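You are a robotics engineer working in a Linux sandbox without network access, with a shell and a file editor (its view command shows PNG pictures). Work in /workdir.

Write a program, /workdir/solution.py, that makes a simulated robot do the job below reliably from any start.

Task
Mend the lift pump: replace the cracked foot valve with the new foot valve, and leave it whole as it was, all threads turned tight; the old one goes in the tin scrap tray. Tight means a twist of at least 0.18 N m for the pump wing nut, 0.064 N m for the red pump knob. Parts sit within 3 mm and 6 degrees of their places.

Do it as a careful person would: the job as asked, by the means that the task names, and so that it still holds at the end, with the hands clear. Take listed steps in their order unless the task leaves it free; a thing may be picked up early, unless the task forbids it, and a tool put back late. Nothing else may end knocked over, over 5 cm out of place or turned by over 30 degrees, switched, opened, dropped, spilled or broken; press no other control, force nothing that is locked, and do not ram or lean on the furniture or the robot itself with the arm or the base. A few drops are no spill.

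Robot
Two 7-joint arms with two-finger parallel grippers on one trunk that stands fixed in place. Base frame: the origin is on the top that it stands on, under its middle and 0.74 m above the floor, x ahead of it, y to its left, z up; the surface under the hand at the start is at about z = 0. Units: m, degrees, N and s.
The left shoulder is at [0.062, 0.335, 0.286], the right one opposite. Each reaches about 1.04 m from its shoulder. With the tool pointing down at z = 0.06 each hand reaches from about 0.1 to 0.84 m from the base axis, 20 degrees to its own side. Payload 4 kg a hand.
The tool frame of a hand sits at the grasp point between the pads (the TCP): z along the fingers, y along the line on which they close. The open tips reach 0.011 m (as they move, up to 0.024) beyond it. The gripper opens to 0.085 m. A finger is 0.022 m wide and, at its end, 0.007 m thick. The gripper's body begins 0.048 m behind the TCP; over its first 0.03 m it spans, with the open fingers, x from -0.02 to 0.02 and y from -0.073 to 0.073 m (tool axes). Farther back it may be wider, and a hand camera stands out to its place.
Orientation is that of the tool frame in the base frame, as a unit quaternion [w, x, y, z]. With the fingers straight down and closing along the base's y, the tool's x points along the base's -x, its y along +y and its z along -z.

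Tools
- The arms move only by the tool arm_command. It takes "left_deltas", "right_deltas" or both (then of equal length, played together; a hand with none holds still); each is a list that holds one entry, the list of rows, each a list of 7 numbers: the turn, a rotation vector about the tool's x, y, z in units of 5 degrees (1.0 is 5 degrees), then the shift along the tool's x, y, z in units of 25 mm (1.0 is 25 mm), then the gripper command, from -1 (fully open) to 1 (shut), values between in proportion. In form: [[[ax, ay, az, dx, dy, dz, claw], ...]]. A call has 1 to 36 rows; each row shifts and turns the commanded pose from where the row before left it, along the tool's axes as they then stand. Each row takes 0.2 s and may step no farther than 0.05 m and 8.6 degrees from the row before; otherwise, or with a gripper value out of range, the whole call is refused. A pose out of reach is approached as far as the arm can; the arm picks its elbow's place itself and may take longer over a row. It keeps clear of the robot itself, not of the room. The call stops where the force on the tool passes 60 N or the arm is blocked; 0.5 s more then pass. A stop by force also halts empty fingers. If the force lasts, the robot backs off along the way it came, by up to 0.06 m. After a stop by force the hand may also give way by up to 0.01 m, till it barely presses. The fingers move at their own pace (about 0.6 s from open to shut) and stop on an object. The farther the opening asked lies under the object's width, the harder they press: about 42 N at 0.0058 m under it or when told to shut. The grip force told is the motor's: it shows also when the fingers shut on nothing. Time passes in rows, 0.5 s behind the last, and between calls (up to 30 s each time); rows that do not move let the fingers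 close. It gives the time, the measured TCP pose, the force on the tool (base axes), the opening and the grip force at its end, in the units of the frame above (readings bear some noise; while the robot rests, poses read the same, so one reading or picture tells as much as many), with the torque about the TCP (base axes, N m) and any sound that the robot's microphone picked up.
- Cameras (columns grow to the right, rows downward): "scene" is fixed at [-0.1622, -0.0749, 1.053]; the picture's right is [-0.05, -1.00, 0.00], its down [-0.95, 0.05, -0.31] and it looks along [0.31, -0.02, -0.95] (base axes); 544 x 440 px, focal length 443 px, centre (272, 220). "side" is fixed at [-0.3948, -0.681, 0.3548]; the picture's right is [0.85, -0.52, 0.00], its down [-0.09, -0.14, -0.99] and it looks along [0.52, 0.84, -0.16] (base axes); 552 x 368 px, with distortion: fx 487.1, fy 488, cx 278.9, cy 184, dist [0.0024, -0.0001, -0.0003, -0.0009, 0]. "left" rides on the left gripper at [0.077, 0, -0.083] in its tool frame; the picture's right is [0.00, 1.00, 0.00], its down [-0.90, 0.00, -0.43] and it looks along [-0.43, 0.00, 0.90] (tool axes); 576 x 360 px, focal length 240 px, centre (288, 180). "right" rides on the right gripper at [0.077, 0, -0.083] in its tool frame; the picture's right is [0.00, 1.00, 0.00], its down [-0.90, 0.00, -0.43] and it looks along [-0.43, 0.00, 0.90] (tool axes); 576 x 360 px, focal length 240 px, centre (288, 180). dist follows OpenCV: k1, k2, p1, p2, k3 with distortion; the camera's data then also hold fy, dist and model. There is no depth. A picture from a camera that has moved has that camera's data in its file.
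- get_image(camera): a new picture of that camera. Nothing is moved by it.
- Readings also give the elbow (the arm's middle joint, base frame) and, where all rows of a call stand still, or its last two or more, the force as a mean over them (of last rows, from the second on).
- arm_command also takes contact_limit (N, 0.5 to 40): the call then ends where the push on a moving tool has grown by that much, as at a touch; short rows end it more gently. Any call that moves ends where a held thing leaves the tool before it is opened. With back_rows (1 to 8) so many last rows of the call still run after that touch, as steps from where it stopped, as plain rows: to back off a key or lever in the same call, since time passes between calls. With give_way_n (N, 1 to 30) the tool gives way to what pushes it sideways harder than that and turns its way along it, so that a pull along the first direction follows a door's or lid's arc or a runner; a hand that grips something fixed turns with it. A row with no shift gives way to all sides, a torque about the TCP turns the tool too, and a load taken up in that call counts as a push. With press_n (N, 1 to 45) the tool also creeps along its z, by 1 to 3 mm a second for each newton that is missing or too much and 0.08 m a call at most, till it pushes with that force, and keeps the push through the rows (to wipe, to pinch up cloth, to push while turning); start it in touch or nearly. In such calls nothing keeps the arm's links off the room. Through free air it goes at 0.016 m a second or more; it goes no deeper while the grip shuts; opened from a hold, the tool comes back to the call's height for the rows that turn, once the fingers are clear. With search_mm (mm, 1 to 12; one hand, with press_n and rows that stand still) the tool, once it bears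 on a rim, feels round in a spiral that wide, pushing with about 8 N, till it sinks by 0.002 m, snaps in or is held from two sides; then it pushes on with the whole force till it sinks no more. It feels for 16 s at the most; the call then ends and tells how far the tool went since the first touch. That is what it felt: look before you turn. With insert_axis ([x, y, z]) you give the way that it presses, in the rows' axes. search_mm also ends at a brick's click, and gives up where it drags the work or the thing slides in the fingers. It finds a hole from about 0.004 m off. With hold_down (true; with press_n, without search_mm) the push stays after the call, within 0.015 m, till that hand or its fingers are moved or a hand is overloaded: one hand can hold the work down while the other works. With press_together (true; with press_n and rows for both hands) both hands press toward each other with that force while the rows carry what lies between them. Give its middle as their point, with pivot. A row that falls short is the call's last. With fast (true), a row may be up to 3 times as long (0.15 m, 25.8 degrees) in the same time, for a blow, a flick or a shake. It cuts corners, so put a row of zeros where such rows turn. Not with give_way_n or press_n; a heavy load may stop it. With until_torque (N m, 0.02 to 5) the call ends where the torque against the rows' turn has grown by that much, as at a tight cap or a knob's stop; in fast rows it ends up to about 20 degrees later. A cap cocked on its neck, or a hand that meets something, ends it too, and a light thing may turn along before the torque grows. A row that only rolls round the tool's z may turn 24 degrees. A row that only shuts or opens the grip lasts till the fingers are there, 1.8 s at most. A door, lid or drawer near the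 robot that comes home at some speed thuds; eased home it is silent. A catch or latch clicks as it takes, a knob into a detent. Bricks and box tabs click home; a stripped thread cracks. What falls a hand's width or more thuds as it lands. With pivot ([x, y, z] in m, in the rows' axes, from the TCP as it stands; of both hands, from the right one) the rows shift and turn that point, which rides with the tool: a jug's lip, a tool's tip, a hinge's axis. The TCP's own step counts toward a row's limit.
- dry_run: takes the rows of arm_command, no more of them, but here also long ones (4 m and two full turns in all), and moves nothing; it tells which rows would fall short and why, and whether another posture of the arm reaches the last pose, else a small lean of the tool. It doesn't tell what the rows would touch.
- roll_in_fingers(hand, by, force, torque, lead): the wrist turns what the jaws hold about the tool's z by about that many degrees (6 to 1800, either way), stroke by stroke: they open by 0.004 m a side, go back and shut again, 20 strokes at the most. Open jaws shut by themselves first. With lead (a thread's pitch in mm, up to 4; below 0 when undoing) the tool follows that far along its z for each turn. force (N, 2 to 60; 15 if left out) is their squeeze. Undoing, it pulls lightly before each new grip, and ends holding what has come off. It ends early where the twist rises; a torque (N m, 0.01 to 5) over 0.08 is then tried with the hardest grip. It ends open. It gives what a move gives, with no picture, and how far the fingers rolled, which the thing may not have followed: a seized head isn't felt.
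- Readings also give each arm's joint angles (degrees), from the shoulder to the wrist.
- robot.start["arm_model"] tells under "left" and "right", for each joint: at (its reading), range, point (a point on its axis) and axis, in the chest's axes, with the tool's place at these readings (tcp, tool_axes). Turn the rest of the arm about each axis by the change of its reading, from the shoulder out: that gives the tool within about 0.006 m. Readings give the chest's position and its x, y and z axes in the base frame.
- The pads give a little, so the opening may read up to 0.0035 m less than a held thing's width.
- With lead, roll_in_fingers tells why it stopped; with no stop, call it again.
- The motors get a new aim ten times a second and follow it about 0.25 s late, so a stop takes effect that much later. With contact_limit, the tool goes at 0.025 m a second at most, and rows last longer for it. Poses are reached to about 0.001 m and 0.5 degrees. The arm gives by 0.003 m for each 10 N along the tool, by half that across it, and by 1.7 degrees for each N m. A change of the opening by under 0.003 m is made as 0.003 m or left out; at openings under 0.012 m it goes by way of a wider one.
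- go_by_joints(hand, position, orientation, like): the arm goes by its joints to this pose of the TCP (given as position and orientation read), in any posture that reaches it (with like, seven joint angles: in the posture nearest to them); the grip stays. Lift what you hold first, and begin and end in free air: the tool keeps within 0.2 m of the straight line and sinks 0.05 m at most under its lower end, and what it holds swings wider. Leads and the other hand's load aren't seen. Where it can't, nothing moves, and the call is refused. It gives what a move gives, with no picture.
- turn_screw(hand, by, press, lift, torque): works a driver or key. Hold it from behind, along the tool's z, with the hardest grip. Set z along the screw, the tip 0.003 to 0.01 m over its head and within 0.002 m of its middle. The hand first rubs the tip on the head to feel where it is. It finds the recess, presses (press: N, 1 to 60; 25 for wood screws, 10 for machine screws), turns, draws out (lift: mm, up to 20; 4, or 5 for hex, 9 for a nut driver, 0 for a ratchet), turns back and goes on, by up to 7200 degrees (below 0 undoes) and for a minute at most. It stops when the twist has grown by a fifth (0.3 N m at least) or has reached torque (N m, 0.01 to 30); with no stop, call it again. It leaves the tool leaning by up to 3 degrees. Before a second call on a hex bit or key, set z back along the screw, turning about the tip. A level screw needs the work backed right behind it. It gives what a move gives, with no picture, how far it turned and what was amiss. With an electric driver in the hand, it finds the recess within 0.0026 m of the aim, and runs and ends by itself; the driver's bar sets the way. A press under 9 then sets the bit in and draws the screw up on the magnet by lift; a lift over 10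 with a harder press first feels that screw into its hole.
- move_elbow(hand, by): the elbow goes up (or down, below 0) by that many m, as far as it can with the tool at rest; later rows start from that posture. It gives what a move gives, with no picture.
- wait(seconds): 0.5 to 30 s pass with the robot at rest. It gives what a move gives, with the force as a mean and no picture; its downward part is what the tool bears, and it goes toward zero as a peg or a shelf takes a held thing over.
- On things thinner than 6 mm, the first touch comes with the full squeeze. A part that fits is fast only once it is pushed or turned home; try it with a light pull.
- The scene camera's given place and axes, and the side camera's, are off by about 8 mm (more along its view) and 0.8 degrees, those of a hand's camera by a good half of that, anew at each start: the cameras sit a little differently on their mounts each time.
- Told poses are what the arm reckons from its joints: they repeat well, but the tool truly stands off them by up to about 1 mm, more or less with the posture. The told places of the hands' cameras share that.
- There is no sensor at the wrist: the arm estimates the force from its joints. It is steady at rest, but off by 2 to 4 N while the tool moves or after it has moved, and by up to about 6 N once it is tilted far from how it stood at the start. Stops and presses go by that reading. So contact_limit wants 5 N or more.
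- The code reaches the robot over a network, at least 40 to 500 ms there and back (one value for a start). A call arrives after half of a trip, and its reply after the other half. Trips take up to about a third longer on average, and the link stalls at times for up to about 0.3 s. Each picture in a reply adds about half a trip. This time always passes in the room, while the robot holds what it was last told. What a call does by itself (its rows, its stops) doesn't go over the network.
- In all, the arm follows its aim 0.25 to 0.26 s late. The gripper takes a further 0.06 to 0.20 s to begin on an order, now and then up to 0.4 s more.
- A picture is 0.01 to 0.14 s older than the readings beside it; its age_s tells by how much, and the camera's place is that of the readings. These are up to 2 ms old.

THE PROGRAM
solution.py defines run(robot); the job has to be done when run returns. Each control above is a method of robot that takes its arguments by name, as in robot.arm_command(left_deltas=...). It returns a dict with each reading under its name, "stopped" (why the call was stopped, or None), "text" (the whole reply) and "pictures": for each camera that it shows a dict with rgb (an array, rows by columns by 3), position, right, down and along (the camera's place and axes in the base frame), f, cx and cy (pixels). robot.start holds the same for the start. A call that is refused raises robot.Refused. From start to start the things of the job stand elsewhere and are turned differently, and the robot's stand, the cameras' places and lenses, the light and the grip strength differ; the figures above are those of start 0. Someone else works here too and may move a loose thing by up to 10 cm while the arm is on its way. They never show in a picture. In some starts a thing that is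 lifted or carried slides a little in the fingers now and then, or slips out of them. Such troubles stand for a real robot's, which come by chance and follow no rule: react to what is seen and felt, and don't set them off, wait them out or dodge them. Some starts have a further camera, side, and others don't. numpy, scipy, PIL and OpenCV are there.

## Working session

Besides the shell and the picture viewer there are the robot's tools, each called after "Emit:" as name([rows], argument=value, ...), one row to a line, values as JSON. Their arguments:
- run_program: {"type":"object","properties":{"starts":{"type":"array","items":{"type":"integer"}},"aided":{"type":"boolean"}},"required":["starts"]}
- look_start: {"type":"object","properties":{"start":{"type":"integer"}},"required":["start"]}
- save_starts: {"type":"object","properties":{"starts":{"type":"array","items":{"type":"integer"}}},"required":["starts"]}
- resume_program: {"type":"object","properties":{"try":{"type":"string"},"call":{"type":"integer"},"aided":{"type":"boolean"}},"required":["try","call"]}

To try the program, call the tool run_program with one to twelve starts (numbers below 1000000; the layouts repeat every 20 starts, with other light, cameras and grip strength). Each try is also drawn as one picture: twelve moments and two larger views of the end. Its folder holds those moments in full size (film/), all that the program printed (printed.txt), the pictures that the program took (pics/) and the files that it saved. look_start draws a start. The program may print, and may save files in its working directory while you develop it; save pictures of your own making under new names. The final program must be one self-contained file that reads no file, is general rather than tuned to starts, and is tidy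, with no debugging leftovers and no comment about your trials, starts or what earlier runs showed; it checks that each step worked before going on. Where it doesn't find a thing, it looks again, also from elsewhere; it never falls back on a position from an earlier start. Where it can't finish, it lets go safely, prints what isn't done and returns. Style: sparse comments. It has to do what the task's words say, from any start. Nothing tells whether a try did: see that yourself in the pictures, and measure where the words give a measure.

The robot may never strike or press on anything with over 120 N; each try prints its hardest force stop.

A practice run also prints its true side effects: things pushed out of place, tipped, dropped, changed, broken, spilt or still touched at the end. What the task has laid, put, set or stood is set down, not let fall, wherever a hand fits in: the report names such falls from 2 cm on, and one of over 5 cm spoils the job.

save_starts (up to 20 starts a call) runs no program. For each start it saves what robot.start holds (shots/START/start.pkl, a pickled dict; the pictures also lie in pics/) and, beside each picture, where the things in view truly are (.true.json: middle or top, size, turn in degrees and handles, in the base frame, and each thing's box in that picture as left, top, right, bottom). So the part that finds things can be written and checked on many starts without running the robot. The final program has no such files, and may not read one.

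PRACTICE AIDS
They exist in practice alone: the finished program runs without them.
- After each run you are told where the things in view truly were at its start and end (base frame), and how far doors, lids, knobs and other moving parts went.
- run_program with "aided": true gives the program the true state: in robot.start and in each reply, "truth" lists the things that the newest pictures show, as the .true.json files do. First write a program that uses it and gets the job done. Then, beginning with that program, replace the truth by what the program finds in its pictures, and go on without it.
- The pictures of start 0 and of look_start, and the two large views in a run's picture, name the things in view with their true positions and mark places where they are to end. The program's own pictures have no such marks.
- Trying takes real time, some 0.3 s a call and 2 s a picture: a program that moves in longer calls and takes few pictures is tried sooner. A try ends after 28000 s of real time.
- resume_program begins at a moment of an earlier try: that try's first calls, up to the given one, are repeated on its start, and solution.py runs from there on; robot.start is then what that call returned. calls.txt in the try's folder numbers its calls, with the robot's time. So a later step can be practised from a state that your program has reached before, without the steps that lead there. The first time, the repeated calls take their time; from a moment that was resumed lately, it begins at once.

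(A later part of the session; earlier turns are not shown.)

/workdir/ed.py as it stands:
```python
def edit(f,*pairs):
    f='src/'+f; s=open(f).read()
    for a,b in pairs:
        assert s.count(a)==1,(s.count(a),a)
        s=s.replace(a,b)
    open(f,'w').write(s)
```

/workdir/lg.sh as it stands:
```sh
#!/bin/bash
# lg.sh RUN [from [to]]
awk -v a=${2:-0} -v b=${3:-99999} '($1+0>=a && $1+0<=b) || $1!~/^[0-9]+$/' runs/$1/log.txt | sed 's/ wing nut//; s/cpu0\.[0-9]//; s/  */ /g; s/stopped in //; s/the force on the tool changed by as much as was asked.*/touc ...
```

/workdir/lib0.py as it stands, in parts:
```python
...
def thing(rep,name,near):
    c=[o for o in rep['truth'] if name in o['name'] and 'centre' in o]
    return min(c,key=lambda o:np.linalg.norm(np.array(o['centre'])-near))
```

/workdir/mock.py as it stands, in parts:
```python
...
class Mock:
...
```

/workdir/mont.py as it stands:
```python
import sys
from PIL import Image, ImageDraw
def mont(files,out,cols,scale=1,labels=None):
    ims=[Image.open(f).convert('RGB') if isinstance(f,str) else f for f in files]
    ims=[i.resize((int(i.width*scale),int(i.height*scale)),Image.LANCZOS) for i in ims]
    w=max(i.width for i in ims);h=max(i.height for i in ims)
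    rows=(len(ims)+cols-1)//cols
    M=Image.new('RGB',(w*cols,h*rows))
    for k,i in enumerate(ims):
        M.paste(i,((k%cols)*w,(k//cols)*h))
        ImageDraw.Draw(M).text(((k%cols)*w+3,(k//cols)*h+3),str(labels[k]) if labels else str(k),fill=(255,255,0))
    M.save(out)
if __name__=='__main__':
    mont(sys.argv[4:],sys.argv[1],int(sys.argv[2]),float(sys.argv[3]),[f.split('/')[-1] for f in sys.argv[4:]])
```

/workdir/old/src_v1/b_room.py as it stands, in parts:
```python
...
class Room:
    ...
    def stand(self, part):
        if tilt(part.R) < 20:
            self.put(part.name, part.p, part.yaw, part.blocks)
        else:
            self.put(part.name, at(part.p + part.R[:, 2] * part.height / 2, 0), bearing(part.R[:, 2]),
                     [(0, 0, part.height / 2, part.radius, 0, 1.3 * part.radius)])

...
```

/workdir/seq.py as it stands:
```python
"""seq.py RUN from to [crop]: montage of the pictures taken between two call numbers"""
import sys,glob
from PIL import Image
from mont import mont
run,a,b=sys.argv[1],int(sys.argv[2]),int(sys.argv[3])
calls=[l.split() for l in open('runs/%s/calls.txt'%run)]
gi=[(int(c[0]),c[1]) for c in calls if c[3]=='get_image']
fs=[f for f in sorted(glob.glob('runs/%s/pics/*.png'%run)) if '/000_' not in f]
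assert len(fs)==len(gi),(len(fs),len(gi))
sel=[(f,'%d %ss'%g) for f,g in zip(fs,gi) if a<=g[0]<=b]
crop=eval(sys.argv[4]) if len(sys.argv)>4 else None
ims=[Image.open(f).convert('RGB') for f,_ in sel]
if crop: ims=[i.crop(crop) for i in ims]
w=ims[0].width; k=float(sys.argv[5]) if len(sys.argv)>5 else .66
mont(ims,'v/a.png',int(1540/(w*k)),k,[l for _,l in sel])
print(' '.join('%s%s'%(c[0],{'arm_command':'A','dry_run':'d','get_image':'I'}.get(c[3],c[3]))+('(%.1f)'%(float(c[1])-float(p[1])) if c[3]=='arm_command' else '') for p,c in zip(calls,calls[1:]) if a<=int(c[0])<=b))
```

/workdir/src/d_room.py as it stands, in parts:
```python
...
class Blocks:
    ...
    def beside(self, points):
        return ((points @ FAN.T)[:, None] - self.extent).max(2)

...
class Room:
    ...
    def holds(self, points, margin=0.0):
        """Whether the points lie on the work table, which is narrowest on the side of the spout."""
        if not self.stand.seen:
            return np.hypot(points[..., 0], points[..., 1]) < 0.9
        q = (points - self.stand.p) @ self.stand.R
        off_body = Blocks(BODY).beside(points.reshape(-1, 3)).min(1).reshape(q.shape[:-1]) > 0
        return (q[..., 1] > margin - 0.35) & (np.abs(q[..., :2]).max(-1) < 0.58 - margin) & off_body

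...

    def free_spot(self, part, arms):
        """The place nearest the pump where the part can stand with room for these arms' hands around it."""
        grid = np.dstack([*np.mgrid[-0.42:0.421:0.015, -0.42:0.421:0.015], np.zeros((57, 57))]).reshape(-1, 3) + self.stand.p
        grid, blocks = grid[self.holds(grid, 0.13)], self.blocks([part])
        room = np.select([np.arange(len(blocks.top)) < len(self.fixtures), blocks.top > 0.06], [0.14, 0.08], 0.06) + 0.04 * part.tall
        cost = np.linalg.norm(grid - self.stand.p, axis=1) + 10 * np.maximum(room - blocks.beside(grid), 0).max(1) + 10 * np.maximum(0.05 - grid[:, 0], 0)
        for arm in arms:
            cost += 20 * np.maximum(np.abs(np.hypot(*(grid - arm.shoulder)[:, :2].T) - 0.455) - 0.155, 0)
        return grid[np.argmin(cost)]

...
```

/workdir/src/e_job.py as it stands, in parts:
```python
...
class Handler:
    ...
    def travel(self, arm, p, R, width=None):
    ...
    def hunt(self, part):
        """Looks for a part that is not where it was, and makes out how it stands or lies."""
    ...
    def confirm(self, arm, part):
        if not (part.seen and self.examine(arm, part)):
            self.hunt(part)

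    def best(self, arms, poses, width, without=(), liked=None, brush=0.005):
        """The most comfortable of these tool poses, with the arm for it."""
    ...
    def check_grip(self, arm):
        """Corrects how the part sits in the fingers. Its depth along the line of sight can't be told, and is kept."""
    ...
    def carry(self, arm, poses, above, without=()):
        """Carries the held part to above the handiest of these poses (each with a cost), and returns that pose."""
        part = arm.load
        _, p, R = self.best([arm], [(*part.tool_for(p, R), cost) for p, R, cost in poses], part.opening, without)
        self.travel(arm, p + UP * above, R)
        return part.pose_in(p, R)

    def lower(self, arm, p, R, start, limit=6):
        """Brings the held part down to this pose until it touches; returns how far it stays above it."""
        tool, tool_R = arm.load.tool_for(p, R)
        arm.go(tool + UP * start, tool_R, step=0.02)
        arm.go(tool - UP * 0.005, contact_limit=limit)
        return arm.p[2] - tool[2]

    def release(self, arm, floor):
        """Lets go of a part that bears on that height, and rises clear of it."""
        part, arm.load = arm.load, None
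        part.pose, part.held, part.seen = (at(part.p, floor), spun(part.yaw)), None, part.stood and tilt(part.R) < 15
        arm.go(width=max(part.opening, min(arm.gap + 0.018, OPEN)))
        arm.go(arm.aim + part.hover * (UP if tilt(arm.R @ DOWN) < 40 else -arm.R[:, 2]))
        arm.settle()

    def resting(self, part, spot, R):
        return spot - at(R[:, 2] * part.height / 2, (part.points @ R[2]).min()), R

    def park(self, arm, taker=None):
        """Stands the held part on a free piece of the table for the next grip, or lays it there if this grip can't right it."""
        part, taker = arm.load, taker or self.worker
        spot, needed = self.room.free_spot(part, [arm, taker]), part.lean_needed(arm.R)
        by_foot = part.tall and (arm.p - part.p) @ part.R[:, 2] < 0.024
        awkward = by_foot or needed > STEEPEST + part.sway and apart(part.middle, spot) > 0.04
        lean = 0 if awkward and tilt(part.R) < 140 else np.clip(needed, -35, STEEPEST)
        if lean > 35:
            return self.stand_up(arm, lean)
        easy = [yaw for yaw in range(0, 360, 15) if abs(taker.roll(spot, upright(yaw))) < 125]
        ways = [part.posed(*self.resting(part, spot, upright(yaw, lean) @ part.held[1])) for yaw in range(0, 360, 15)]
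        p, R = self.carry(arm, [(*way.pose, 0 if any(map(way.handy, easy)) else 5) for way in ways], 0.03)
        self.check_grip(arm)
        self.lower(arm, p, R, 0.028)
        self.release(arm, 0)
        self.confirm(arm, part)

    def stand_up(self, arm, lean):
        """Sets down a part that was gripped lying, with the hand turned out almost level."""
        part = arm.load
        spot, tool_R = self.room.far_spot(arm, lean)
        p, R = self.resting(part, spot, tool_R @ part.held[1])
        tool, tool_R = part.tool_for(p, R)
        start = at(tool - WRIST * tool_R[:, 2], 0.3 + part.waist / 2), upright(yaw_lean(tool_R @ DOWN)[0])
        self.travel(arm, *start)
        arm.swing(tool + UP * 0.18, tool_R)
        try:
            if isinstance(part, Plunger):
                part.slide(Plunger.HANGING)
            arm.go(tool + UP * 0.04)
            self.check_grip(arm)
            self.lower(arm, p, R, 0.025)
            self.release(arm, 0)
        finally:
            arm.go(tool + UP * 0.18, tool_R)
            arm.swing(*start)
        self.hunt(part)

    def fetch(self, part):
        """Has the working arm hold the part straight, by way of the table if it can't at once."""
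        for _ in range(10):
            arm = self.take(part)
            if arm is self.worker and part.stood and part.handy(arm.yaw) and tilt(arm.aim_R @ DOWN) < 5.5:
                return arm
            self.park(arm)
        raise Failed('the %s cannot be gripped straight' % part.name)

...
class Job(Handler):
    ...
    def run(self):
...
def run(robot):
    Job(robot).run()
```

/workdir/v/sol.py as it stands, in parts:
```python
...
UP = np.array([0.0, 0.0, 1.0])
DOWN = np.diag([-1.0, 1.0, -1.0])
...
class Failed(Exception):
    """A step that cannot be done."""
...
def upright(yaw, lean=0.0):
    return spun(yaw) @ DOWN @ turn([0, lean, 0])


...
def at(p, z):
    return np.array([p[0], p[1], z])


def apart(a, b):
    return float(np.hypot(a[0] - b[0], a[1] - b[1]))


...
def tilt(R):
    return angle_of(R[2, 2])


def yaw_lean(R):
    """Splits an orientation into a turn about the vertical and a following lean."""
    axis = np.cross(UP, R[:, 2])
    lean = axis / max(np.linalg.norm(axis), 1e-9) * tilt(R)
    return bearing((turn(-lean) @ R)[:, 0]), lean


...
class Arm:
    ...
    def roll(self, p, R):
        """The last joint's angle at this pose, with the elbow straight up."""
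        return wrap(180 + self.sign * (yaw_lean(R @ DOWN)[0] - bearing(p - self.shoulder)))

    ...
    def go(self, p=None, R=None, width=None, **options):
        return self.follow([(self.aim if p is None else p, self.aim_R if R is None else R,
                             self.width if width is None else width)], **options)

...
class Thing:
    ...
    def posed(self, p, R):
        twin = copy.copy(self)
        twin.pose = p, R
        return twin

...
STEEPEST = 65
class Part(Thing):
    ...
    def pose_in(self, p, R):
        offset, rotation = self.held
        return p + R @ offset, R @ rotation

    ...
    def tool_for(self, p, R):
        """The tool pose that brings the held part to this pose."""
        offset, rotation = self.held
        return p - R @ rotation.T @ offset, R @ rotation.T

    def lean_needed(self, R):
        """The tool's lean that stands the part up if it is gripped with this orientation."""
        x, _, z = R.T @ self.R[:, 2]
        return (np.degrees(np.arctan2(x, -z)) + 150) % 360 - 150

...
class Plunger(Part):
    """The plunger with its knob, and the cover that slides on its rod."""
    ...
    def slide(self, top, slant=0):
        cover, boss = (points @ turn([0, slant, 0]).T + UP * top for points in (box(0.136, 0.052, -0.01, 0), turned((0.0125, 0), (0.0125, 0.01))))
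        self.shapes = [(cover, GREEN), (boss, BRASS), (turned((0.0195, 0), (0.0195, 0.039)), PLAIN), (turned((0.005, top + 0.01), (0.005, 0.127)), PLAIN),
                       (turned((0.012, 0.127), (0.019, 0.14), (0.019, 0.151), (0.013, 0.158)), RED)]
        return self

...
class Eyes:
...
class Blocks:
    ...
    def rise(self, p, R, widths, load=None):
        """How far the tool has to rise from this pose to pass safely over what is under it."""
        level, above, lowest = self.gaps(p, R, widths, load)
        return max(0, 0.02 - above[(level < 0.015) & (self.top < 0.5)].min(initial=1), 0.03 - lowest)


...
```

```bash
cd /workdir && export OMP_NUM_THREADS=1 OPENBLAS_NUM_THREADS=1 && cp -r src old/src_wip1 && python3 - <<'E'
from ed import edit
s=open('src/d_room.py').read()
i=s.index('    def free_spot(self, part, arms):')
s=s[:i]+'''    def free_spots(self, part, arms):
        """Places near the pump where the part can stand with room for these arms' hands around it, each with a cost, the best first."""
        grid = np.dstack([*np.mgrid[-0.42:0.421:0.015, -0.42:0.421:0.015], np.zeros((57, 57))]).reshape(-1, 3) + self.stand.p
        grid, blocks = grid[self.holds(grid, 0.13)], self.blocks([part])
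        room = np.select([np.arange(len(blocks.top)) < len(self.fixtures), blocks.top > 0.06], [0.14, 0.08], 0.06) + 0.04 * part.tall
        cost = np.linalg.norm(grid - self.stand.p, axis=1) + 10 * np.maximum(room - blocks.beside(grid), 0).max(1) + 10 * np.maximum(0.05 - grid[:, 0], 0)
        for arm in arms:
            cost += 20 * np.maximum(np.abs(np.hypot(*(grid - arm.shoulder)[:, :2].T) - 0.455) - 0.155, 0)
        return [(grid[k], 30 * cost[k]) for k in np.argsort(cost, kind='stable')]
'''
open('src/d_room.py','w').write(s)
s=open('src/e_job.py').read()
i,j=s.index('    def park(self, arm, taker=None):'),s.index('    def fetch(self, part):')
s=s[:i]+'''    def park(self, arm, taker=None):
        """Stands the held part on a free piece of the table for the next grip, or lays it there if this grip can't right it."""
        part, taker = arm.load, taker or self.worker
        spots, needed = self.room.free_spots(part, [arm, taker]), part.lean_needed(arm.R)
        spot, by_foot = spots[0][0], part.tall and (arm.p - part.p) @ part.R[:, 2] < 0.024
        awkward = by_foot or needed > STEEPEST + part.sway and apart(part.middle, spot) > 0.04
        lean = 0 if awkward and tilt(part.R) < 140 else np.clip(needed, -35, STEEPEST)
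        if lean > 35:
            return self.stand_up(arm, lean, spots[:300:4])
        easy = [yaw for yaw in range(0, 360, 15) if abs(taker.roll(spot, upright(yaw))) < 125]
        ways = [part.posed(*self.resting(part, spot, upright(yaw, lean) @ part.held[1])) for yaw in range(0, 360, 15)]
        p, R = self.carry(arm, [(*way.pose, 0 if any(map(way.handy, easy)) else 5) for way in ways], 0.03)
        self.check_grip(arm)
        self.lower(arm, p, R, 0.028)
        self.release(arm, 0)
        self.confirm(arm, part)

    def stand_up(self, arm, lean, spots):
        """Sets down a part that was gripped lying. The hand leans to one side, where the wrist never has to straighten."""
        part, tools = arm.load, [upright(yaw, lean) for yaw in range(0, 360, 15)]
        poses = [(*part.tool_for(*self.resting(part, spot, R @ part.held[1])), cost)
                 for (spot, cost), R in product(spots, tools) if 55 < abs(arm.roll(spot, R)) < 110]
        _, tool, tool_R = self.best([arm], poses, part.opening)
        over, plumb = at(tool, part.height + 0.07), upright(yaw_lean(tool_R @ DOWN)[0])
        self.travel(arm, over, plumb)
        try:
            self.travel(arm, tool + UP * 0.05, tool_R)
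            if isinstance(part, Plunger):
                part.slide(Plunger.HANGING)
            p, R = part.pose_in(tool, tool_R)
            self.check_grip(arm)
            self.lower(arm, p, R, 0.025)
            self.release(arm, 0)
        finally:
            arm.go(at(arm.aim, over[2]))
            arm.go(over, plumb)
        self.hunt(part)

'''+s[j:]
open('src/e_job.py','w').write(s)
E
grep -n "free_spot\|far_spot" -r src *.py | grep -v "^solution" | cut -c1-140; time python3 t45.py "range(24)" B 2>&1 | cut -c1-170
```

```text
src/d_room.py:110:    def free_spots(self, part, arms):
src/e_job.py:260:        spots, needed = self.room.free_spots(part, [arm, taker]), part.lean_needed(arm.R)
t46.py:7:        part.undone=None; part.p=job.room.free_spot(part,[job.worker]); part.R=S.spun(rng.uniform(0,360))
t46.py:8:    job.plunger.slide(.049); job.barrel.p=job.room.free_spot(job.barrel,[job.worker])
1 ['drop barrel 89'] t218 
Trying again: the barrel slipped out
  t177 take right [ 0.373 -0.213  0.036] lean 25 need 65 along 0.036 free 0.022
  t192 stand_up right [ 0.39  -0.271  0.041] lean 65 need 155 along 0.002 free 0.065

0 ['drop barrel 89'] t211 
Trying again: the barrel slipped out
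  t174 take left [ 0.157 -0.104  0.067] lean 0 need 90 along 0.079 free 0.007
  NOTE hit l old t187 ['attempt', 'take_off', 'take', 'pull', 'go', 'follow'] hold ['barrel']
  t189 carry left [0.36  0.251 0.037] lean 0 need 89 along -0.323 free 0.039

3 [] t168 

2 ['drop barrel 89'] t257 
Trying again: the barrel slipped out
  t204 take right [ 0.258 -0.243  0.036] lean 25 need 65 along 0.036 free 0.041
  t229 stand_up right [ 0.33  -0.201  0.041] lean 65 need -25 along 0.054 free 0.016

4 ['drop barrel 89'] t219 
Trying again: the barrel slipped out
  t177 take right [0.344 0.018 0.037] lean 12 need 78 along 0.036 free 0.002
  NOTE hit r pump t189 ['attempt', 'take_off', 'take', 'pull', 'go', 'follow'] hold ['barrel']
  t191 stand_up right [ 0.457 -0.238  0.046] lean 65 need 155 along -0.199 free 0.049

5 ['drop barrel 89'] t234 
Trying again: the barrel slipped out
  t201 take left [ 0.193 -0.253  0.037] lean 0 need 90 along 0.036 free -0.001
  t212 carry left [ 0.327 -0.002  0.037] lean 0 need 90 along -0.248 free 0.004

6 ['drop barrel 89'] t220 
Trying again: the barrel slipped out
  t179 take right [0.345 0.147 0.036] lean 25 need 65 along 0.036 free 0.008
  NOTE hit r scrap tray t190 ['attempt', 'take_off', 'take', 'pull', 'go', 'follow'] hold ['barrel']
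  t192 stand_up right [ 0.402 -0.24   0.041] lean 65 need 155 along -0.340 free 0.052

7 ['drop barrel 89'] t212 
Trying again: the barrel slipped out
  t176 take left [0.614 0.18  0.036] lean 12 need 78 along 0.036 free 0.018
  t186 stand_up left [0.653 0.192 0.045] lean 65 need 155 along 0.004 free 0.036

8 ['drop barrel 89'] t218 
Trying again: the barrel slipped out
  t177 take right [ 0.376 -0.084  0.036] lean 12 need 78 along 0.036 free 0.003
  t193 stand_up right [ 0.403 -0.095  0.046] lean 65 need 155 along 0.019 free 0.050

9 ['drop barrel 89'] t236 
Trying again: the barrel slipped out
  t178 take left [ 0.288 -0.283  0.037] lean 0 need 90 along 0.036 free 0.048
  t214 carry left [ 0.311 -0.167  0.037] lean 0 need 90 along -0.081 free 0.038

11 ['drop barrel 89'] t251 
Trying again: the barrel slipped out
Stopped, as the barrel is nowhere to be seen. 
10 ['drop barrel 89'] t209 
Trying again: the barrel slipped out
  t172 take right [ 0.212 -0.095  0.037] lean 0 need 90 along 0.036 free 0.023
  t182 stand_up right [0.161 0.15  0.048] lean 65 need 158 along -0.211 free 0.049

12 ['drop barrel 89'] t216 
Trying again: the barrel slipped out
  t178 take right [ 0.287 -0.071  0.054] lean 25 need 65 along 0.036 free 0.015
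  t187 stand_up right [ 0.345 -0.186  0.041] lean 65 need -25 along 0.158 free 0.023

13 ['drop barrel 89'] t210 
Trying again: the barrel slipped out
  t177 take right [ 0.277 -0.014  0.037] lean 0 need -90 along 0.011 free -0.002
  t188 carry right [ 0.36  -0.399  0.037] lean 0 need 92 along 0.047 free 0.079

14 ['drop barrel 89'] t217 
Trying again: the barrel slipped out
  t178 take right [ 0.357 -0.241  0.036] lean 25 need 65 along 0.036 free 0.036
  t188 stand_up right [ 0.325 -0.186  0.041] lean 65 need -25 along -0.030 free 0.043

15 ['drop barrel 89'] t219 
Trying again: the barrel slipped out
  t180 take right [ 0.509 -0.215  0.036] lean 25 need 65 along 0.036 free 0.086
  t191 stand_up right [ 0.482 -0.205  0.041] lean 65 need -25 along 0.010 free 0.055

16 ['drop barrel 89'] t219 
Trying again: the barrel slipped out
  t175 take right [0.22  0.111 0.066] lean 25 need 65 along 0.036 free 0.013
  t192 stand_up right [ 0.368 -0.205  0.041] lean 65 need 156 along -0.147 free 0.052

17 ['drop barrel 89'] t218 
Trying again: the barrel slipped out
  t179 take right [0.379 0.183 0.036] lean 25 need 65 along 0.036 free 0.015
  t189 stand_up right [ 0.378 -0.19   0.041] lean 65 need -25 along 0.401 free 0.034

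18 ['drop barrel 89'] t218 
Trying again: the barrel slipped out
  t176 take right [0.389 0.17  0.037] lean 12 need 78 along 0.036 free 0.014
  t187 stand_up right [ 0.522 -0.287  0.045] lean 65 need 155 along -0.149 free 0.065

19 ['drop barrel 89'] t217 
Trying again: the barrel slipped out
  t178 take right [ 0.433 -0.004  0.037] lean 12 need 78 along 0.036 free 0.004
  t190 stand_up right [ 0.377 -0.282  0.045] lean 65 need 155 along -0.195 free 0.086

20 ['drop barrel 89'] t214 
Trying again: the barrel slipped out
  t176 take left [0.413 0.22  0.036] lean 25 need 65 along 0.036 free 0.019
  t189 stand_up left [0.357 0.295 0.041] lean 65 need 155 along -0.033 free 0.073

21 ['drop barrel 89'] t239 
Trying again: the barrel slipped out
  t176 take left [ 0.295 -0.072  0.036] lean 25 need 65 along 0.036 free 0.003
  t211 stand_up left [ 0.259 -0.108  0.045] lean 65 need -25 along 0.084 free 0.013

22 ['drop barrel 89'] t248 
Trying again: the barrel slipped out
  t205 take left [ 0.224 -0.204  0.037] lean 12 need 78 along 0.036 free 0.009
  t219 stand_up left [ 0.317 -0.19   0.045] lean 65 need -25 along -0.067 free 0.021

23 ['drop barrel 89'] t221 
Trying again: the barrel slipped out
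  t178 take left [ 0.354 -0.048  0.037] lean 12 need 78 along 0.036 free 0.018
  t194 stand_up left [ 0.338 -0.078  0.045] lean 65 need 157 along 0.012 free 0.058

real	3m7.287s
user	5m51.210s
sys	0m8.354s
```

```bash
cd /workdir && export OMP_NUM_THREADS=1 OPENBLAS_NUM_THREADS=1 && python3 - <<'E'
from ed import edit
edit('e_job.py',("""        over, plumb = at(tool, part.height + 0.07), upright(yaw_lean(tool_R @ DOWN)[0])
""","""        over, plumb = at(tool, part.height + 0.07), upright(yaw_lean(tool_R @ DOWN)[0])
        over += UP * self.room.blocks().rise(over, plumb, [part.opening], part)
"""))
E
cat > t47.py <<'E'
import sys, mock, numpy as np, cv2
S=mock.S
m=mock.Mock(int(sys.argv[1]),sys.argv[2])
os_=S.Eyes.search
ims=[]
def search(self,thing,views,allowed=lambda s:True):
    r=os_(self,thing,views,allowed)
    if thing.name=='barrel':
        print('search',round(r[0],2),None if r[1] is None else np.round(r[1].p,3),'true',np.round(m.O[3].p,3),np.round(m.O[3].R[:,2],2)); ims.append(cv2.resize(m.last,(480,300)))
    return r
S.Eyes.search=search
S.Job.scrap=lambda self: (_ for _ in ()).throw(S.Failed('cut'))
S.run(m)
print([(o.name,np.round(o.p,3)) for o in m.O],m.leaf.p,m.leaf.yaw)
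ims=ims[:6]+[ims[0]*0]*(6-len(ims[:6]))
cv2.imwrite('v/a.png',np.vstack([np.hstack(ims[:3]),np.hstack(ims[3:])])[...,::-1])
E
python3 t47.py 11 B | cut -c1-250; cat src/z_dev.py | head -120
```

```text
Trying again: the barrel slipped out
search 0 None true [ 0.463 -0.162  0.025] [ 0.58 -0.82  0.  ]
search 0 None true [ 0.463 -0.162  0.025] [ 0.58 -0.82  0.  ]
search 0 None true [ 0.463 -0.162  0.025] [ 0.58 -0.82  0.  ]
search 0 None true [ 0.463 -0.162  0.025] [ 0.58 -0.82  0.  ]
search 0 None true [ 0.463 -0.162  0.025] [ 0.58 -0.82  0.  ]
search 0 None true [ 0.463 -0.162  0.025] [ 0.58 -0.82  0.  ]
search 0 None true [ 0.463 -0.162  0.025] [ 0.58 -0.82  0.  ]
search 0 None true [ 0.463 -0.162  0.025] [ 0.58 -0.82  0.  ]
search 0 None true [ 0.463 -0.162  0.025] [ 0.58 -0.82  0.  ]
search 0 None true [ 0.463 -0.162  0.025] [ 0.58 -0.82  0.  ]
Stopped, as the barrel is nowhere to be seen. Not done: take off the barrel; put the cracked valve in the tray; put in the new valve; put in the barrel; put on the plunger and cover; tighten the first wing nut; tighten the second wing nut; take the h
[('n1', array([0.33 , 0.005, 0.   ])), ('n2', array([0.33 , 0.095, 0.   ])), ('plunger', array([ 0.375, -0.34 ,  0.   ])), ('barrel', array([ 0.463, -0.162,  0.025])), ('old', array([0.21 , 0.005, 0.03 ])), ('new', array([ 0.166, -0.283,  0.   ]))] [


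import base64, pickle, time, traceback
SNAP = None
HOOK = None
LOG = open('log.txt', 'w')


class Spy:
    def __init__(s, robot):
        s.r, s.n, s.t, s.truth, s.shots, s.job, s.snaps, s.tag = robot, 0, 0, None, [], None, {}, ''
        s.start, s.Refused, s.last = robot.start, robot.Refused, {}

    def __getattr__(s, name):
        def f(**k):
            try:
                r = getattr(s.r, name)(**k)
            except s.Refused as e:
                s.n += 1
                log('REFUSED', name, str(e)[:300])
                raise
            s.n += 1
            s.t, s.reply = r.get('time_s', s.t), r if 'right_position' in r else getattr(s, 'reply', None)
            if name == 'get_image':
                s.truth, pic = r.get('truth'), dict(r['pictures'][k['camera']])
                pic['png'] = cv2.imencode('.png', pic.pop('rgb')[..., ::-1])[1]
                arm = next((a for a in s.job.arms if a.side == k['camera']), None)
                for o in s.truth or []:
                    if 'centre' in o and 'nut' not in o['name']:
                        old = s.last.get(o['name'])
                        if old and apart(old['centre'], o['centre']) > 0.006 and abs(old['centre'][2] - o['centre'][2]) < 0.03 and max(old['foot_top_z'][0], o['foot_top_z'][0]) < 0.002:
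                            log('MOVED?', o['name'], old['centre'], old['yaw'], old['tilt'], o['centre'], o['yaw'], o['tilt'])
                        s.last[o['name']] = o
                s.shots.append(dict(n=s.n, tag=s.tag, side=k['camera'], pic=pic, truth=s.truth, state=state(s.job), t=s.t,
                                    p=arm and arm.p, R=arm and arm.R, gap=arm and arm.gap))
            elif r.get('stopped'):
                log('   stop:', r['stopped'][:150])
            if name == 'dry_run' and any('short' in key for key in r):
                log('   dry:', r['text'][:300].replace('\n', ' '))
            heard = re.search(r'(?i)(sound|heard|microphone)[^\n]*', r.get('text', '')) if name != 'get_image' else None
            if heard:
                log('   sound:', heard.group(0)[:100])
            return r
        return f


def log(*a):
    print(SPY.n, '%.0fs' % SPY.t, *a, file=LOG, flush=True)


def state(job):
    keep = lambda o, skip: {k: v for k, v in o.__dict__.items() if k not in skip}
    return pickle.dumps(dict(things=[keep(t, ()) for t in job.room.things], arms=[dict(keep(a, ('robot', 'load')), load=a.load and a.load.name) for a in job.arms],
                             mounts=job.eyes.mounts, worker=job.worker and job.worker.side, active=job.active and job.active.side))


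def restore(job, blob):
    S = pickle.loads(blob)
    for t, d in zip(job.room.things, S['things']):
        t.__dict__.update(d)
    for a, d in zip(job.arms, S['arms']):
        a.__dict__.update(d, load=next((t for t in job.room.things if t.name == d['load']), None))
    by = {a.side: a for a in job.arms}
    job.eyes.mounts.update(S['mounts'])
    job.worker, job.active = by.get(S['worker']), by.get(S['active'])


def off(thing):
    key = {'pump': 'pump cover', 'scrap tray': 'tin scrap tray', 'cracked valve': 'cracked', 'new valve': 'new foot', 'barrel': 'barrel',
           'plunger': 'pump plunger', 'leaflet': 'leaflet'}.get(thing.name, 'wing nut')
    me = '%s %s y%.0f t%.0f' % (thing.name, np.round(thing.p * 1000, 1), thing.yaw, tilt(thing.R))
    c = [o for o in SPY.truth or [] if key in o['name'] and 'centre' in o]
    if not c:
        return me
    o = min(c, key=lambda o: np.linalg.norm(o['centre'] - thing.p))
    mid = thing.p + thing.R @ {'barrel': (0, -0.0195, 0.045), 'plunger': (0, 0, 0.067), 'wing nut': (0, 0, 0.011), 'cracked': (0, 0, 0.011), 'new foot': (0, 0, 0.011),
                               'pump plunger': (0, 0, 0.067), 'pump cover': (0, 0, 0.142), 'tin scrap tray': (0, 0, 0.012), 'leaflet': (0, 0, 0.133)}[key]
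    yaw = next((q['yaw'] for q in SPY.truth if 'cover' in q['name']), o['yaw']) if thing.name == 'plunger' else o['yaw']
    return me + ' ERR %s dy%.1f (true y%.0f t%.0f)' % (np.round((mid - o['centre']) * 1000, 1), wrap(thing.yaw - yaw, 180), yaw, o['tilt'])


def traced(cls, name):
    inner = getattr(cls, name)

    def outer(self, *a, **k):
        part = next((x for x in a if isinstance(x, Thing)), None) or next((x.load for x in a if isinstance(x, Arm)), None)
        SPY.tag, t0 = name + ' ' + (part.name if part else ''), time.process_time()
        try:
            r = inner(self, *a, **k)
        except Exception as e:
            log(name, 'RAISED', type(e).__name__, e)
            raise
        arm = self.active
        log(name, '->', round(float(r), 4) if isinstance(r, (bool, float, np.bool_)) else '', off(part) if part else '',
            '| %s g%.1f F%s' % (arm.side[0], arm.gap * 1000, np.round(arm.force).astype(int)) if arm else '', 'cpu%.1f' % (time.process_time() - t0))
        if name == 'survey':
            for t in (self.stand, self.tray, self.leaflet, self.new, *self.nuts):
                log('  ', off(t), t.seen)
            log('   mounts', {k: np.round(m * [1e3, 1e3, 1e3, 1, 1, 1], 1).tolist() for k, m in self.eyes.mounts.items()})
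        if HOOK:
            HOOK(self, name, part)
        return r
    outer.__name__ = name
    setattr(cls, name, outer)


for name in ('survey', 'hunt', 'study', 'examine', 'grip', 'check_grip', 'lower', 'release', 'stand_up', 'recover', 'find_tray', 'pull', 'insert',
             'cover_is_down', 'press_cover', 'start_thread', 'fasten', 'spin_down', 'push_wing'):
    traced(Job, name)
_best, _tray, _attempt = Eyes.best, Eyes.tray, Job.attempt


def best(self, things, views):
    r = _best(self, things, views)
    if r[1]:
        log('     match %.2f of %d %s' % (r[0], len(things), r[1].name))
    return r


def tray(self, *a):
```

View /workdir/v/a.png

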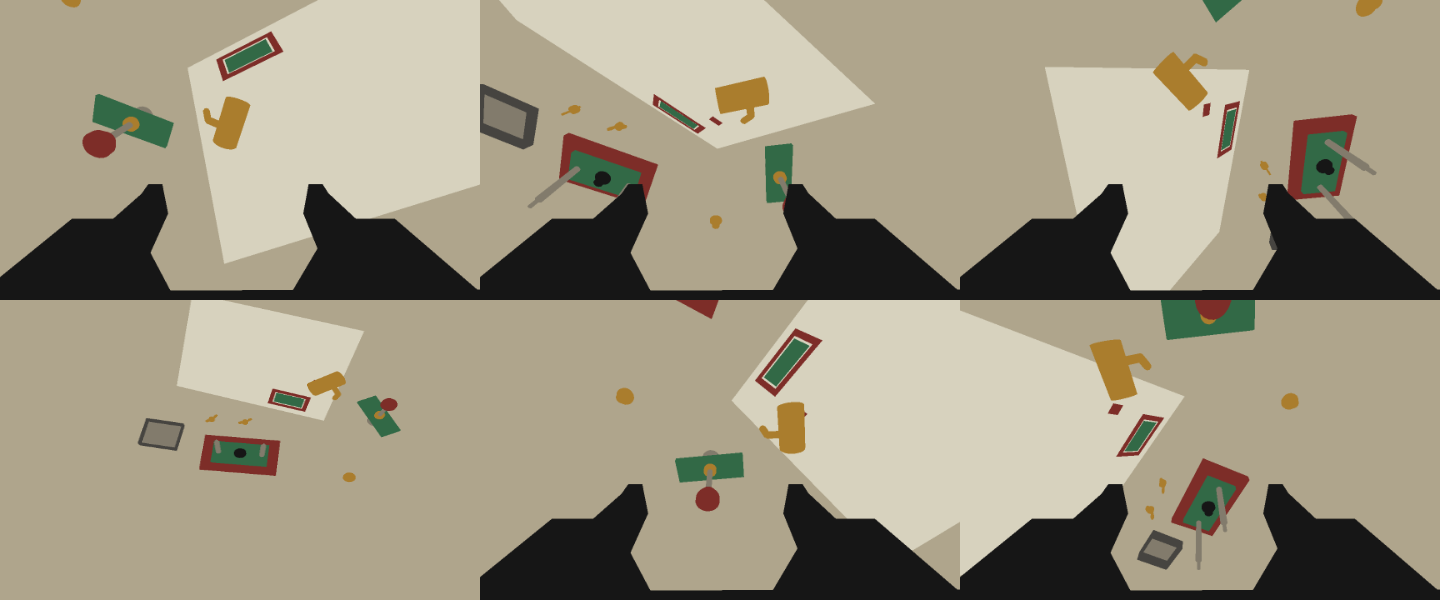

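```bash
cd /workdir && python3 build.py dev hook_topple.py && ls runs | tail -3
```

```text
046_start261
046_start262
046_start263
```

Emit:
run_program(starts=[1,3,11,13,2,5], aided=true)

```text
start 1: the program ran to its end; ended at 413 s after 222 calls; force stops 0; side effects: none; picture: runs/047_start1/film.png
truly, at the start (base frame, m): new foot valve middle [0.295, -0.184, 0.011], turned 110.0 degrees; pump barrel middle [0.19, 0.055, 0.075], turned -90.0 degrees; pump plunger middle [0.21, 0.055, 0.119], turned -90.0 degrees; white rod guide middle [0.21, 0.055, 0.123], turned -90.0 degrees; pump cover middle [0.21, 0.055, 0.142], turned -90.0 degrees; pump wing nut middle [0.21, 0.111, 0.153], turned -90.0 degrees; pump wing nut middle [0.21, -0.001, 0.153], turned -90.0 degrees; red pump knob middle [0.21, 0.055, 0.195], turned -90.0 degrees; tin scrap tray top [0.182, 0.245, 0.004], turned -101.0 degrees; leaflet middle [0.532, 0.06, 0.133], turned -105.0 degrees; tin scrap tray middle [0.182, 0.245, 0.012], turned -101.0 degrees
truly, at the end (base frame, m): new foot valve middle [0.295, -0.184, 0.011], turned 110.0 degrees; pump barrel middle [0.34, -0.284, 0.019], turned 66.0 degrees; pump plunger middle [0.36, 0.19, 0.067], turned -90.0 degrees; white rod guide middle [0.36, 0.19, 0.03], turned -90.0 degrees; pump cover middle [0.36, 0.19, 0.049], turned -90.0 degrees; pump wing nut middle [0.331, -0.036, 0.011], turned -61.0 degrees; pump wing nut middle [0.331, 0.055, 0.011], turned -61.0 degrees; red pump knob middle [0.36, 0.19, 0.143], turned -90.0 degrees; cracked foot valve middle [0.21, 0.055, 0.041], turned -90.0 degrees; tin scrap tray top [0.182, 0.245, 0.004], turned -101.0 degrees
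Trying again: test drop
Stopped, as test over. Not done: put the cracked valve in the tray; put in the new valve; put in the barrel; put on the plunger and cover; tighten the first wing nut; tighten the second wing nut; take the hand away.

start 3: the program ran to its end; ended at 295 s after 155 calls; force stops 0; side effects: none; picture: runs/047_start3/film.png
truly, at the start (base frame, m): new foot valve middle [0.241, 0.221, 0.011], turned 2.0 degrees; pump barrel middle [0.455, 0.11, 0.075], turned -180.0 degrees; pump plunger middle [0.455, 0.09, 0.119], turned -180.0 degrees; white rod guide middle [0.455, 0.09, 0.123], turned -180.0 degrees; pump cover middle [0.455, 0.09, 0.142], turned -180.0 degrees; pump wing nut middle [0.511, 0.09, 0.153], turned -180.0 degrees; pump wing nut middle [0.399, 0.09, 0.153], turned -180.0 degrees; red pump knob middle [0.455, 0.09, 0.195], turned -180.0 degrees; tin scrap tray top [0.675, 0.173, 0.004], turned -170.0 degrees; leaflet middle [0.525, -0.305, 0.133], turned -174.0 degrees
truly, at the end (base frame, m): new foot valve middle [0.241, 0.221, 0.011], turned 2.0 degrees; pump barrel middle [0.35, -0.054, 0.045], turned 179.0 degrees; pump plunger middle [0.531, 0.255, 0.067], turned -150.0 degrees; pump cover middle [0.531, 0.255, 0.049], turned -150.0 degrees; pump wing nut middle [0.396, 0.208, 0.011], turned -93.0 degrees; pump wing nut middle [0.53, -0.051, 0.007], turned -101.0 degrees; red pump knob middle [0.531, 0.255, 0.143], turned -150.0 degrees; cracked foot valve middle [0.455, 0.09, 0.041], turned 180.0 degrees; tin scrap tray top [0.675, 0.173, 0.004], turned -170.0 degrees
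Trying again: test drop
Stopped, as test over. Not done: put the cracked valve in the tray; put in the new valve; put in the barrel; put on the plunger and cover; tighten the first wing nut; tighten the second wing nut; take the hand away.

start 11: the program ran to its end; ended at 264 s after 147 calls; force stops 0; side effects: none; picture: runs/047_start11/film.png
truly, at the start (base frame, m): new foot valve middle [0.166, -0.283, 0.011], turned 30.0 degrees; pump barrel middle [0.19, 0.005, 0.075], turned -90.0 degrees; pump plunger middle [0.21, 0.005, 0.119], turned -90.0 degrees; white rod guide middle [0.21, 0.005, 0.123], turned -90.0 degrees; pump cover middle [0.21, 0.005, 0.142], turned -90.0 degrees; pump wing nut middle [0.21, 0.061, 0.153], turned -90.0 degrees; pump wing nut middle [0.21, -0.051, 0.153], turned -90.0 degrees; red pump knob middle [0.21, 0.005, 0.195], turned -90.0 degrees; tin scrap tray top [0.259, 0.219, 0.004], turned -95.0 degrees; leaflet middle [0.5, -0.019, 0.133], turned -102.0 degrees; tin scrap tray middle [0.259, 0.219, 0.012], turned -95.0 degrees
truly, at the end (base frame, m): new foot valve middle [0.166, -0.283, 0.011], turned 30.0 degrees; pump barrel middle [0.516, -0.352, 0.019], turned 120.0 degrees; pump plunger middle [0.361, -0.323, 0.067], turned -150.0 degrees; white rod guide middle [0.361, -0.323, 0.03], turned -150.0 degrees; pump cover middle [0.361, -0.323, 0.049], turned -150.0 degrees; pump wing nut middle [0.33, 0.095, 0.011], turned -44.0 degrees; pump wing nut middle [0.33, 0.004, 0.011], turned -60.0 degrees; red pump knob middle [0.361, -0.323, 0.143], turned -150.0 degrees; cracked foot valve middle [0.21, 0.005, 0.041], turned -90.0 degrees; tin scrap tray top [0.259, 0.219, 0.004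], turned -95.0 degrees
Trying again: test drop
Stopped, as test over. Not done: put the cracked valve in the tray; put in the new valve; put in the barrel; put on the plunger and cover; tighten the first wing nut; tighten the second wing nut; take the hand away.

start 13: the program ran to its end; ended at 298 s after 154 calls; force stops 0; side effects: none; picture: runs/047_start13/film.png
truly, at the start (base frame, m): new foot valve middle [0.243, -0.303, 0.011], turned 83.0 degrees; pump barrel middle [0.19, 0.055, 0.075], turned -90.0 degrees; pump plunger middle [0.21, 0.055, 0.119], turned -90.0 degrees; white rod guide middle [0.21, 0.055, 0.123], turned -90.0 degrees; pump cover middle [0.21, 0.055, 0.142], turned -90.0 degrees; pump wing nut middle [0.21, 0.111, 0.153], turned -90.0 degrees; pump wing nut middle [0.21, -0.001, 0.153], turned -90.0 degrees; red pump knob middle [0.21, 0.055, 0.195], turned -90.0 degrees; tin scrap tray top [0.255, 0.273, 0.004], turned -98.0 degrees; leaflet middle [0.512, -0.072, 0.133], turned -84.0 degrees; tin scrap tray middle [0.255, 0.273, 0.012], turned -98.0 degrees
truly, at the end (base frame, m): new foot valve middle [0.243, -0.303, 0.011], turned 83.0 degrees; pump barrel middle [0.371, -0.356, 0.045], turned 172.0 degrees; pump plunger middle [0.301, -0.14, 0.067], turned -121.0 degrees; white rod guide middle [0.301, -0.14, 0.03], turned -121.0 degrees; pump cover middle [0.301, -0.14, 0.049], turned -121.0 degrees; pump wing nut middle [0.33, -0.021, 0.011], turned -136.0 degrees; pump wing nut middle [0.33, 0.055, 0.011], turned -136.0 degrees; red pump knob middle [0.301, -0.14, 0.143], turned -121.0 degrees; cracked foot valve middle [0.21, 0.055, 0.041], turned -90.0 degrees; tin scrap tray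 top [0.255, 0.273, 0.004], turned -98.0 degrees; leaflet middle [0.516, -0.07, 0.133], turned -83.0 degrees
Trying again: test drop
Stopped, as test over. Not done: put the cracked valve in the tray; put in the new valve; put in the barrel; put on the plunger and cover; tighten the first wing nut; tighten the second wing nut; take the hand away.

start 2: the program ran to its end; ended at 279 s after 157 calls; force stops 0; side effects: none; picture: runs/047_start2/film.png
truly, at the start (base frame, m): new foot valve middle [0.287, -0.381, 0.011], turned 31.0 degrees; pump barrel middle [0.19, 0.005, 0.075], turned -90.0 degrees; pump plunger middle [0.21, 0.005, 0.119], turned -90.0 degrees; white rod guide middle [0.21, 0.005, 0.123], turned -90.0 degrees; pump cover middle [0.21, 0.005, 0.142], turned -90.0 degrees; pump wing nut middle [0.21, 0.061, 0.153], turned -90.0 degrees; pump wing nut middle [0.21, -0.051, 0.153], turned -90.0 degrees; red pump knob middle [0.21, 0.005, 0.195], turned -90.0 degrees; tin scrap tray top [0.115, 0.208, 0.004], turned -97.0 degrees; leaflet middle [0.529, -0.124, 0.133], turned -94.0 degrees
truly, at the end (base frame, m): new foot valve middle [0.287, -0.381, 0.011], turned 31.0 degrees; pump barrel middle [0.32, -0.173, 0.045], turned -157.0 degrees; pump plunger middle [0.361, 0.157, 0.067], turned -76.0 degrees; white rod guide middle [0.36, 0.156, 0.03], turned -76.0 degrees; pump cover middle [0.36, 0.156, 0.049], turned -76.0 degrees; pump wing nut middle [0.33, -0.085, 0.011], turned -62.0 degrees; pump wing nut middle [0.331, 0.004, 0.011], turned -62.0 degrees; red pump knob middle [0.361, 0.157, 0.143], turned -76.0 degrees; cracked foot valve middle [0.21, 0.005, 0.041], turned -90.0 degrees; tin scrap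 tray top [0.115, 0.208, 0.004], turned -97.0 degrees; leaflet middle [0.529, -0.124, 0.133], turned -94.0 degrees
Trying again: test drop
Stopped, as test over. Not done: put the cracked valve in the tray; put in the new valve; put in the barrel; put on the plunger and cover; tighten the first wing nut; tighten the second wing nut; take the hand away.

start 5: the program ran to its end; ended at 324 s after 166 calls; force stops 0; side effects: none; picture: runs/047_start5/film.png
truly, at the start (base frame, m): new foot valve middle [0.063, -0.11, 0.011], turned -47.0 degrees; pump barrel middle [0.19, 0.005, 0.075], turned -90.0 degrees; pump plunger middle [0.21, 0.005, 0.119], turned -90.0 degrees; white rod guide middle [0.21, 0.005, 0.123], turned -90.0 degrees; pump cover middle [0.21, 0.005, 0.142], turned -90.0 degrees; pump wing nut middle [0.21, 0.061, 0.153], turned -90.0 degrees; pump wing nut middle [0.21, -0.051, 0.153], turned -90.0 degrees; red pump knob middle [0.21, 0.005, 0.195], turned -90.0 degrees; tin scrap tray top [0.16, 0.197, 0.004], turned -58.0 degrees; leaflet middle [0.505, 0.006, 0.133], turned -97.0 degrees; tin scrap tray middle [0.16, 0.197, 0.012], turned -58.0 degrees
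truly, at the end (base frame, m): new foot valve middle [0.063, -0.11, 0.011], turned -47.0 degrees; pump barrel middle [0.376, -0.291, 0.045], turned 173.0 degrees; pump plunger middle [0.33, 0.199, 0.067], turned -16.0 degrees; white rod guide middle [0.331, 0.199, 0.03], turned -17.0 degrees; pump cover middle [0.331, 0.2, 0.049], turned -17.0 degrees; pump wing nut middle [0.33, -0.01, 0.011], turned -75.0 degrees; pump wing nut middle [0.33, 0.064, 0.011], turned -44.0 degrees; red pump knob middle [0.33, 0.199, 0.143], turned -16.0 degrees; cracked foot valve middle [0.21, 0.005, 0.041], turned -90.0 degrees; tin scrap tray top [0.16, 0.197, 0.004], turned -58.0 degrees
Trying again: test drop
Stopped, as test over. Not done: put the cracked valve in the tray; put in the new valve; put in the barrel; put on the plunger and cover; tighten the first wing nut; tighten the second wing nut; take the hand away.
```

```bash
cd /workdir && cp old/final_046.py solution.py; for s in 1 11; do echo == $s; n=$(grep TOPPLED runs/047_start$s/log.txt | cut -d' ' -f1); W=190 ./lg.sh 047_start$s $n | grep -v "match "; done
```

```text
== 1
98 195s TOPPLED barrel
101 199s recover | r g85.1 F[-1 2 1] 
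113 215s study 0.0 barrel [ 427.9 -223.8 44.8] y-170 t34 ERR [-47.4 -79.4 67.5] dy28.8 (true y161 t87) | r g85.1 F[0 1 0] cpu2.6
128 239s study 0.0 barrel [ 427.9 -223.8 44.8] y-170 t34 ERR [-47.4 -79.4 67.5] dy28.8 (true y161 t87) | r g85.1 F[-2 2 3] cpu2.4
147 273s study 0.0 barrel [ 427.9 -223.8 44.8] y-170 t34 ERR [-47.4 -79.4 67.5] dy28.8 (true y161 t87) | r g85.1 F[-2 1 0] cpu2.3
182 338s study 1.0 barrel [ 449.5 -191.7 22.5] y-26 t85 ERR [16.3 -9.5 25.1] dy-7.3 (true y161 t87) | l g85.1 F[-1 0 -2] cpu3.6
182 338s hunt barrel [ 449.5 -191.7 22.5] y-26 t85 ERR [16.3 -9.5 25.1] dy-7.3 (true y161 t87) | l g85.1 F[-1 0 -2] cpu14.1
189 359s examine 1.0 barrel [ 450.4 -193.4 22.5] y-27 t85 ERR [ 17.6 -11.4 25.1] dy-7.9 (true y161 t87) | r g75.2 F[0 0 2] 
192 365s grip barrel [ 450.4 -193.4 22.5] y-27 t85 ERR [ 17.6 -11.4 25.1] dy-7.9 (true y161 t87) | r g49.5 F[-1 0 2] 
193 366s pull 1.0 barrel [ 450.4 -193.9 29.3] y-27 t85 ERR [ 17.5 -11.8 31.8] dy-8.0 (true y161 t87) | r g49.5 F[-1 2 -6] 
195 370s check_grip barrel [ 435.8 -219.6 269.2] y-28 t71 ERR [ 14.2 -10.6 15.5] dy61.6 (true y90 t156) | r g48.8 F[ 0 0 -3] 
198 374s check_grip barrel [ 391.9 -260.1 32.4] y45 t9 ERR [18.6 6.5 1. ] dy64.3 (true y161 t179) | r g48.8 F[-2 1 -3] 
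200 379s stop: row 1 (right): touch
200 379s lower 0.0 barrel [ 414.9 -282.9 17.8] y44 t48 ERR [ 18.4 6.2 -16.6] dy63.1 (true y161 t179) | r g48.8 F[-2 1 0] 
202 382s release barrel [ 414.9 -282.9 0. ] y44 t0 ERR [ 46.5 -21.9 -34. ] dy63.1 (true y161 t179) | r g75.6 F[-1 1 0] 
214 397s study 1.0 barrel [ 308.8 -249.3 22.8] y-6 t89 ERR [ 2.5 -0.6 -1.5] dy-72.2 (true y66 t90) | r g85.1 F[-1 2 1] cpu3.3
214 397s hunt barrel [ 308.8 -249.3 22.8] y-6 t89 ERR [ 2.5 -0.6 -1.5] dy-72.2 (true y66 t90) | r g85.1 F[-1 2 1] cpu3.7
214 397s == step 5 scrap
217 405s recover | r g85.1 F[-2 2 1] 
220 409s recover | r g85.1 F[-2 2 1] 
== 11
99 185s TOPPLED barrel
102 189s recover | r g85.2 F[ 1 0 -1] 
111 201s study 1.0 barrel [ 607.4 -315.3 25. ] y-139 t90 ERR [ 2.6 -0.1 -0. ] dy72.1 (true y149 t90) | r g85.2 F[ 1 -1 0] cpu2.1
111 201s hunt barrel [ 607.4 -315.3 25. ] y-139 t90 ERR [ 2.6 -0.1 -0. ] dy72.1 (true y149 t90) | r g85.2 F[ 1 -1 0] cpu2.4
114 209s examine 1.0 barrel [ 605.6 -316.9 25. ] y-139 t90 ERR [ 1.3 -1.8 -0. ] dy71.5 (true y149 t90) | r g75.2 F[ 1 1 -1] 
117 222s grip barrel [ 605.6 -316.9 25. ] y-139 t90 ERR [ 1.3 -1.8 -0. ] dy71.5 (true y149 t90) | r g49.6 F[ 1 -1 1] 
118 223s pull 1.0 barrel [ 605.2 -317.5 33.1] y-139 t90 ERR [ 0.8 -2.5 8. ] dy71.7 (true y149 t90) | r g49.6 F[ 0 1 -7] 
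120 226s check_grip barrel [ 606.7 -316. 230.5] y-139 t92 ERR [ 1.2 -1. -1.7] dy72.3 (true y149 t90) | r g49.6 F[ 0 -1 -6] 
123 229s check_grip barrel [ 487.6 -392.7 57.6] y-168 t92 ERR [ 1.1 -1.2 -1.9] dy70.9 (true y121 t90) | r g49.6 F[ 3 1 -6] 
125 232s stop: row 1 (right): touch
125 232s lower -0.0031 barrel [ 487.3 -391.9 24.3] y-168 t91 ERR [ 1. -0.5 -34.6] dy71.3 (true y121 t90) | r g49.6 F[ 1 0 -2] 
127 236s release barrel [ 487.3 -391.9 0. ] y-168 t0 ERR [-32.9 -19.8 -7. ] dy71.3 (true y121 t90) | r g75.2 F[ 0 -2 -1] 
139 250s study 1.0 barrel [ 487.9 -391.2 22.7] y-168 t89 ERR [ 2. -0.7 -1.2] dy72.2 (true y120 t90) | r g85.2 F[2 0 0] cpu3.2
139 250s hunt barrel [ 487.9 -391.2 22.7] y-168 t89 ERR [ 2. -0.7 -1.2] dy72.2 (true y120 t90) | r g85.2 F[2 0 0] cpu3.5
139 250s == step 5 scrap
142 257s recover | r g85.2 F[2 0 0] 
145 260s recover | r g85.2 F[2 0 0] 
```

```bash
cd /workdir && python3 seq.py 047_start1 100 200 None 0.44 | cut -c1-100
```

```text
100A(0.9) 101wait 102d 103A(3.4) 104I 105d 106A(1.9) 107I 108d 109A(4.0) 110I 111d 112A(3.9) 113I 11
```

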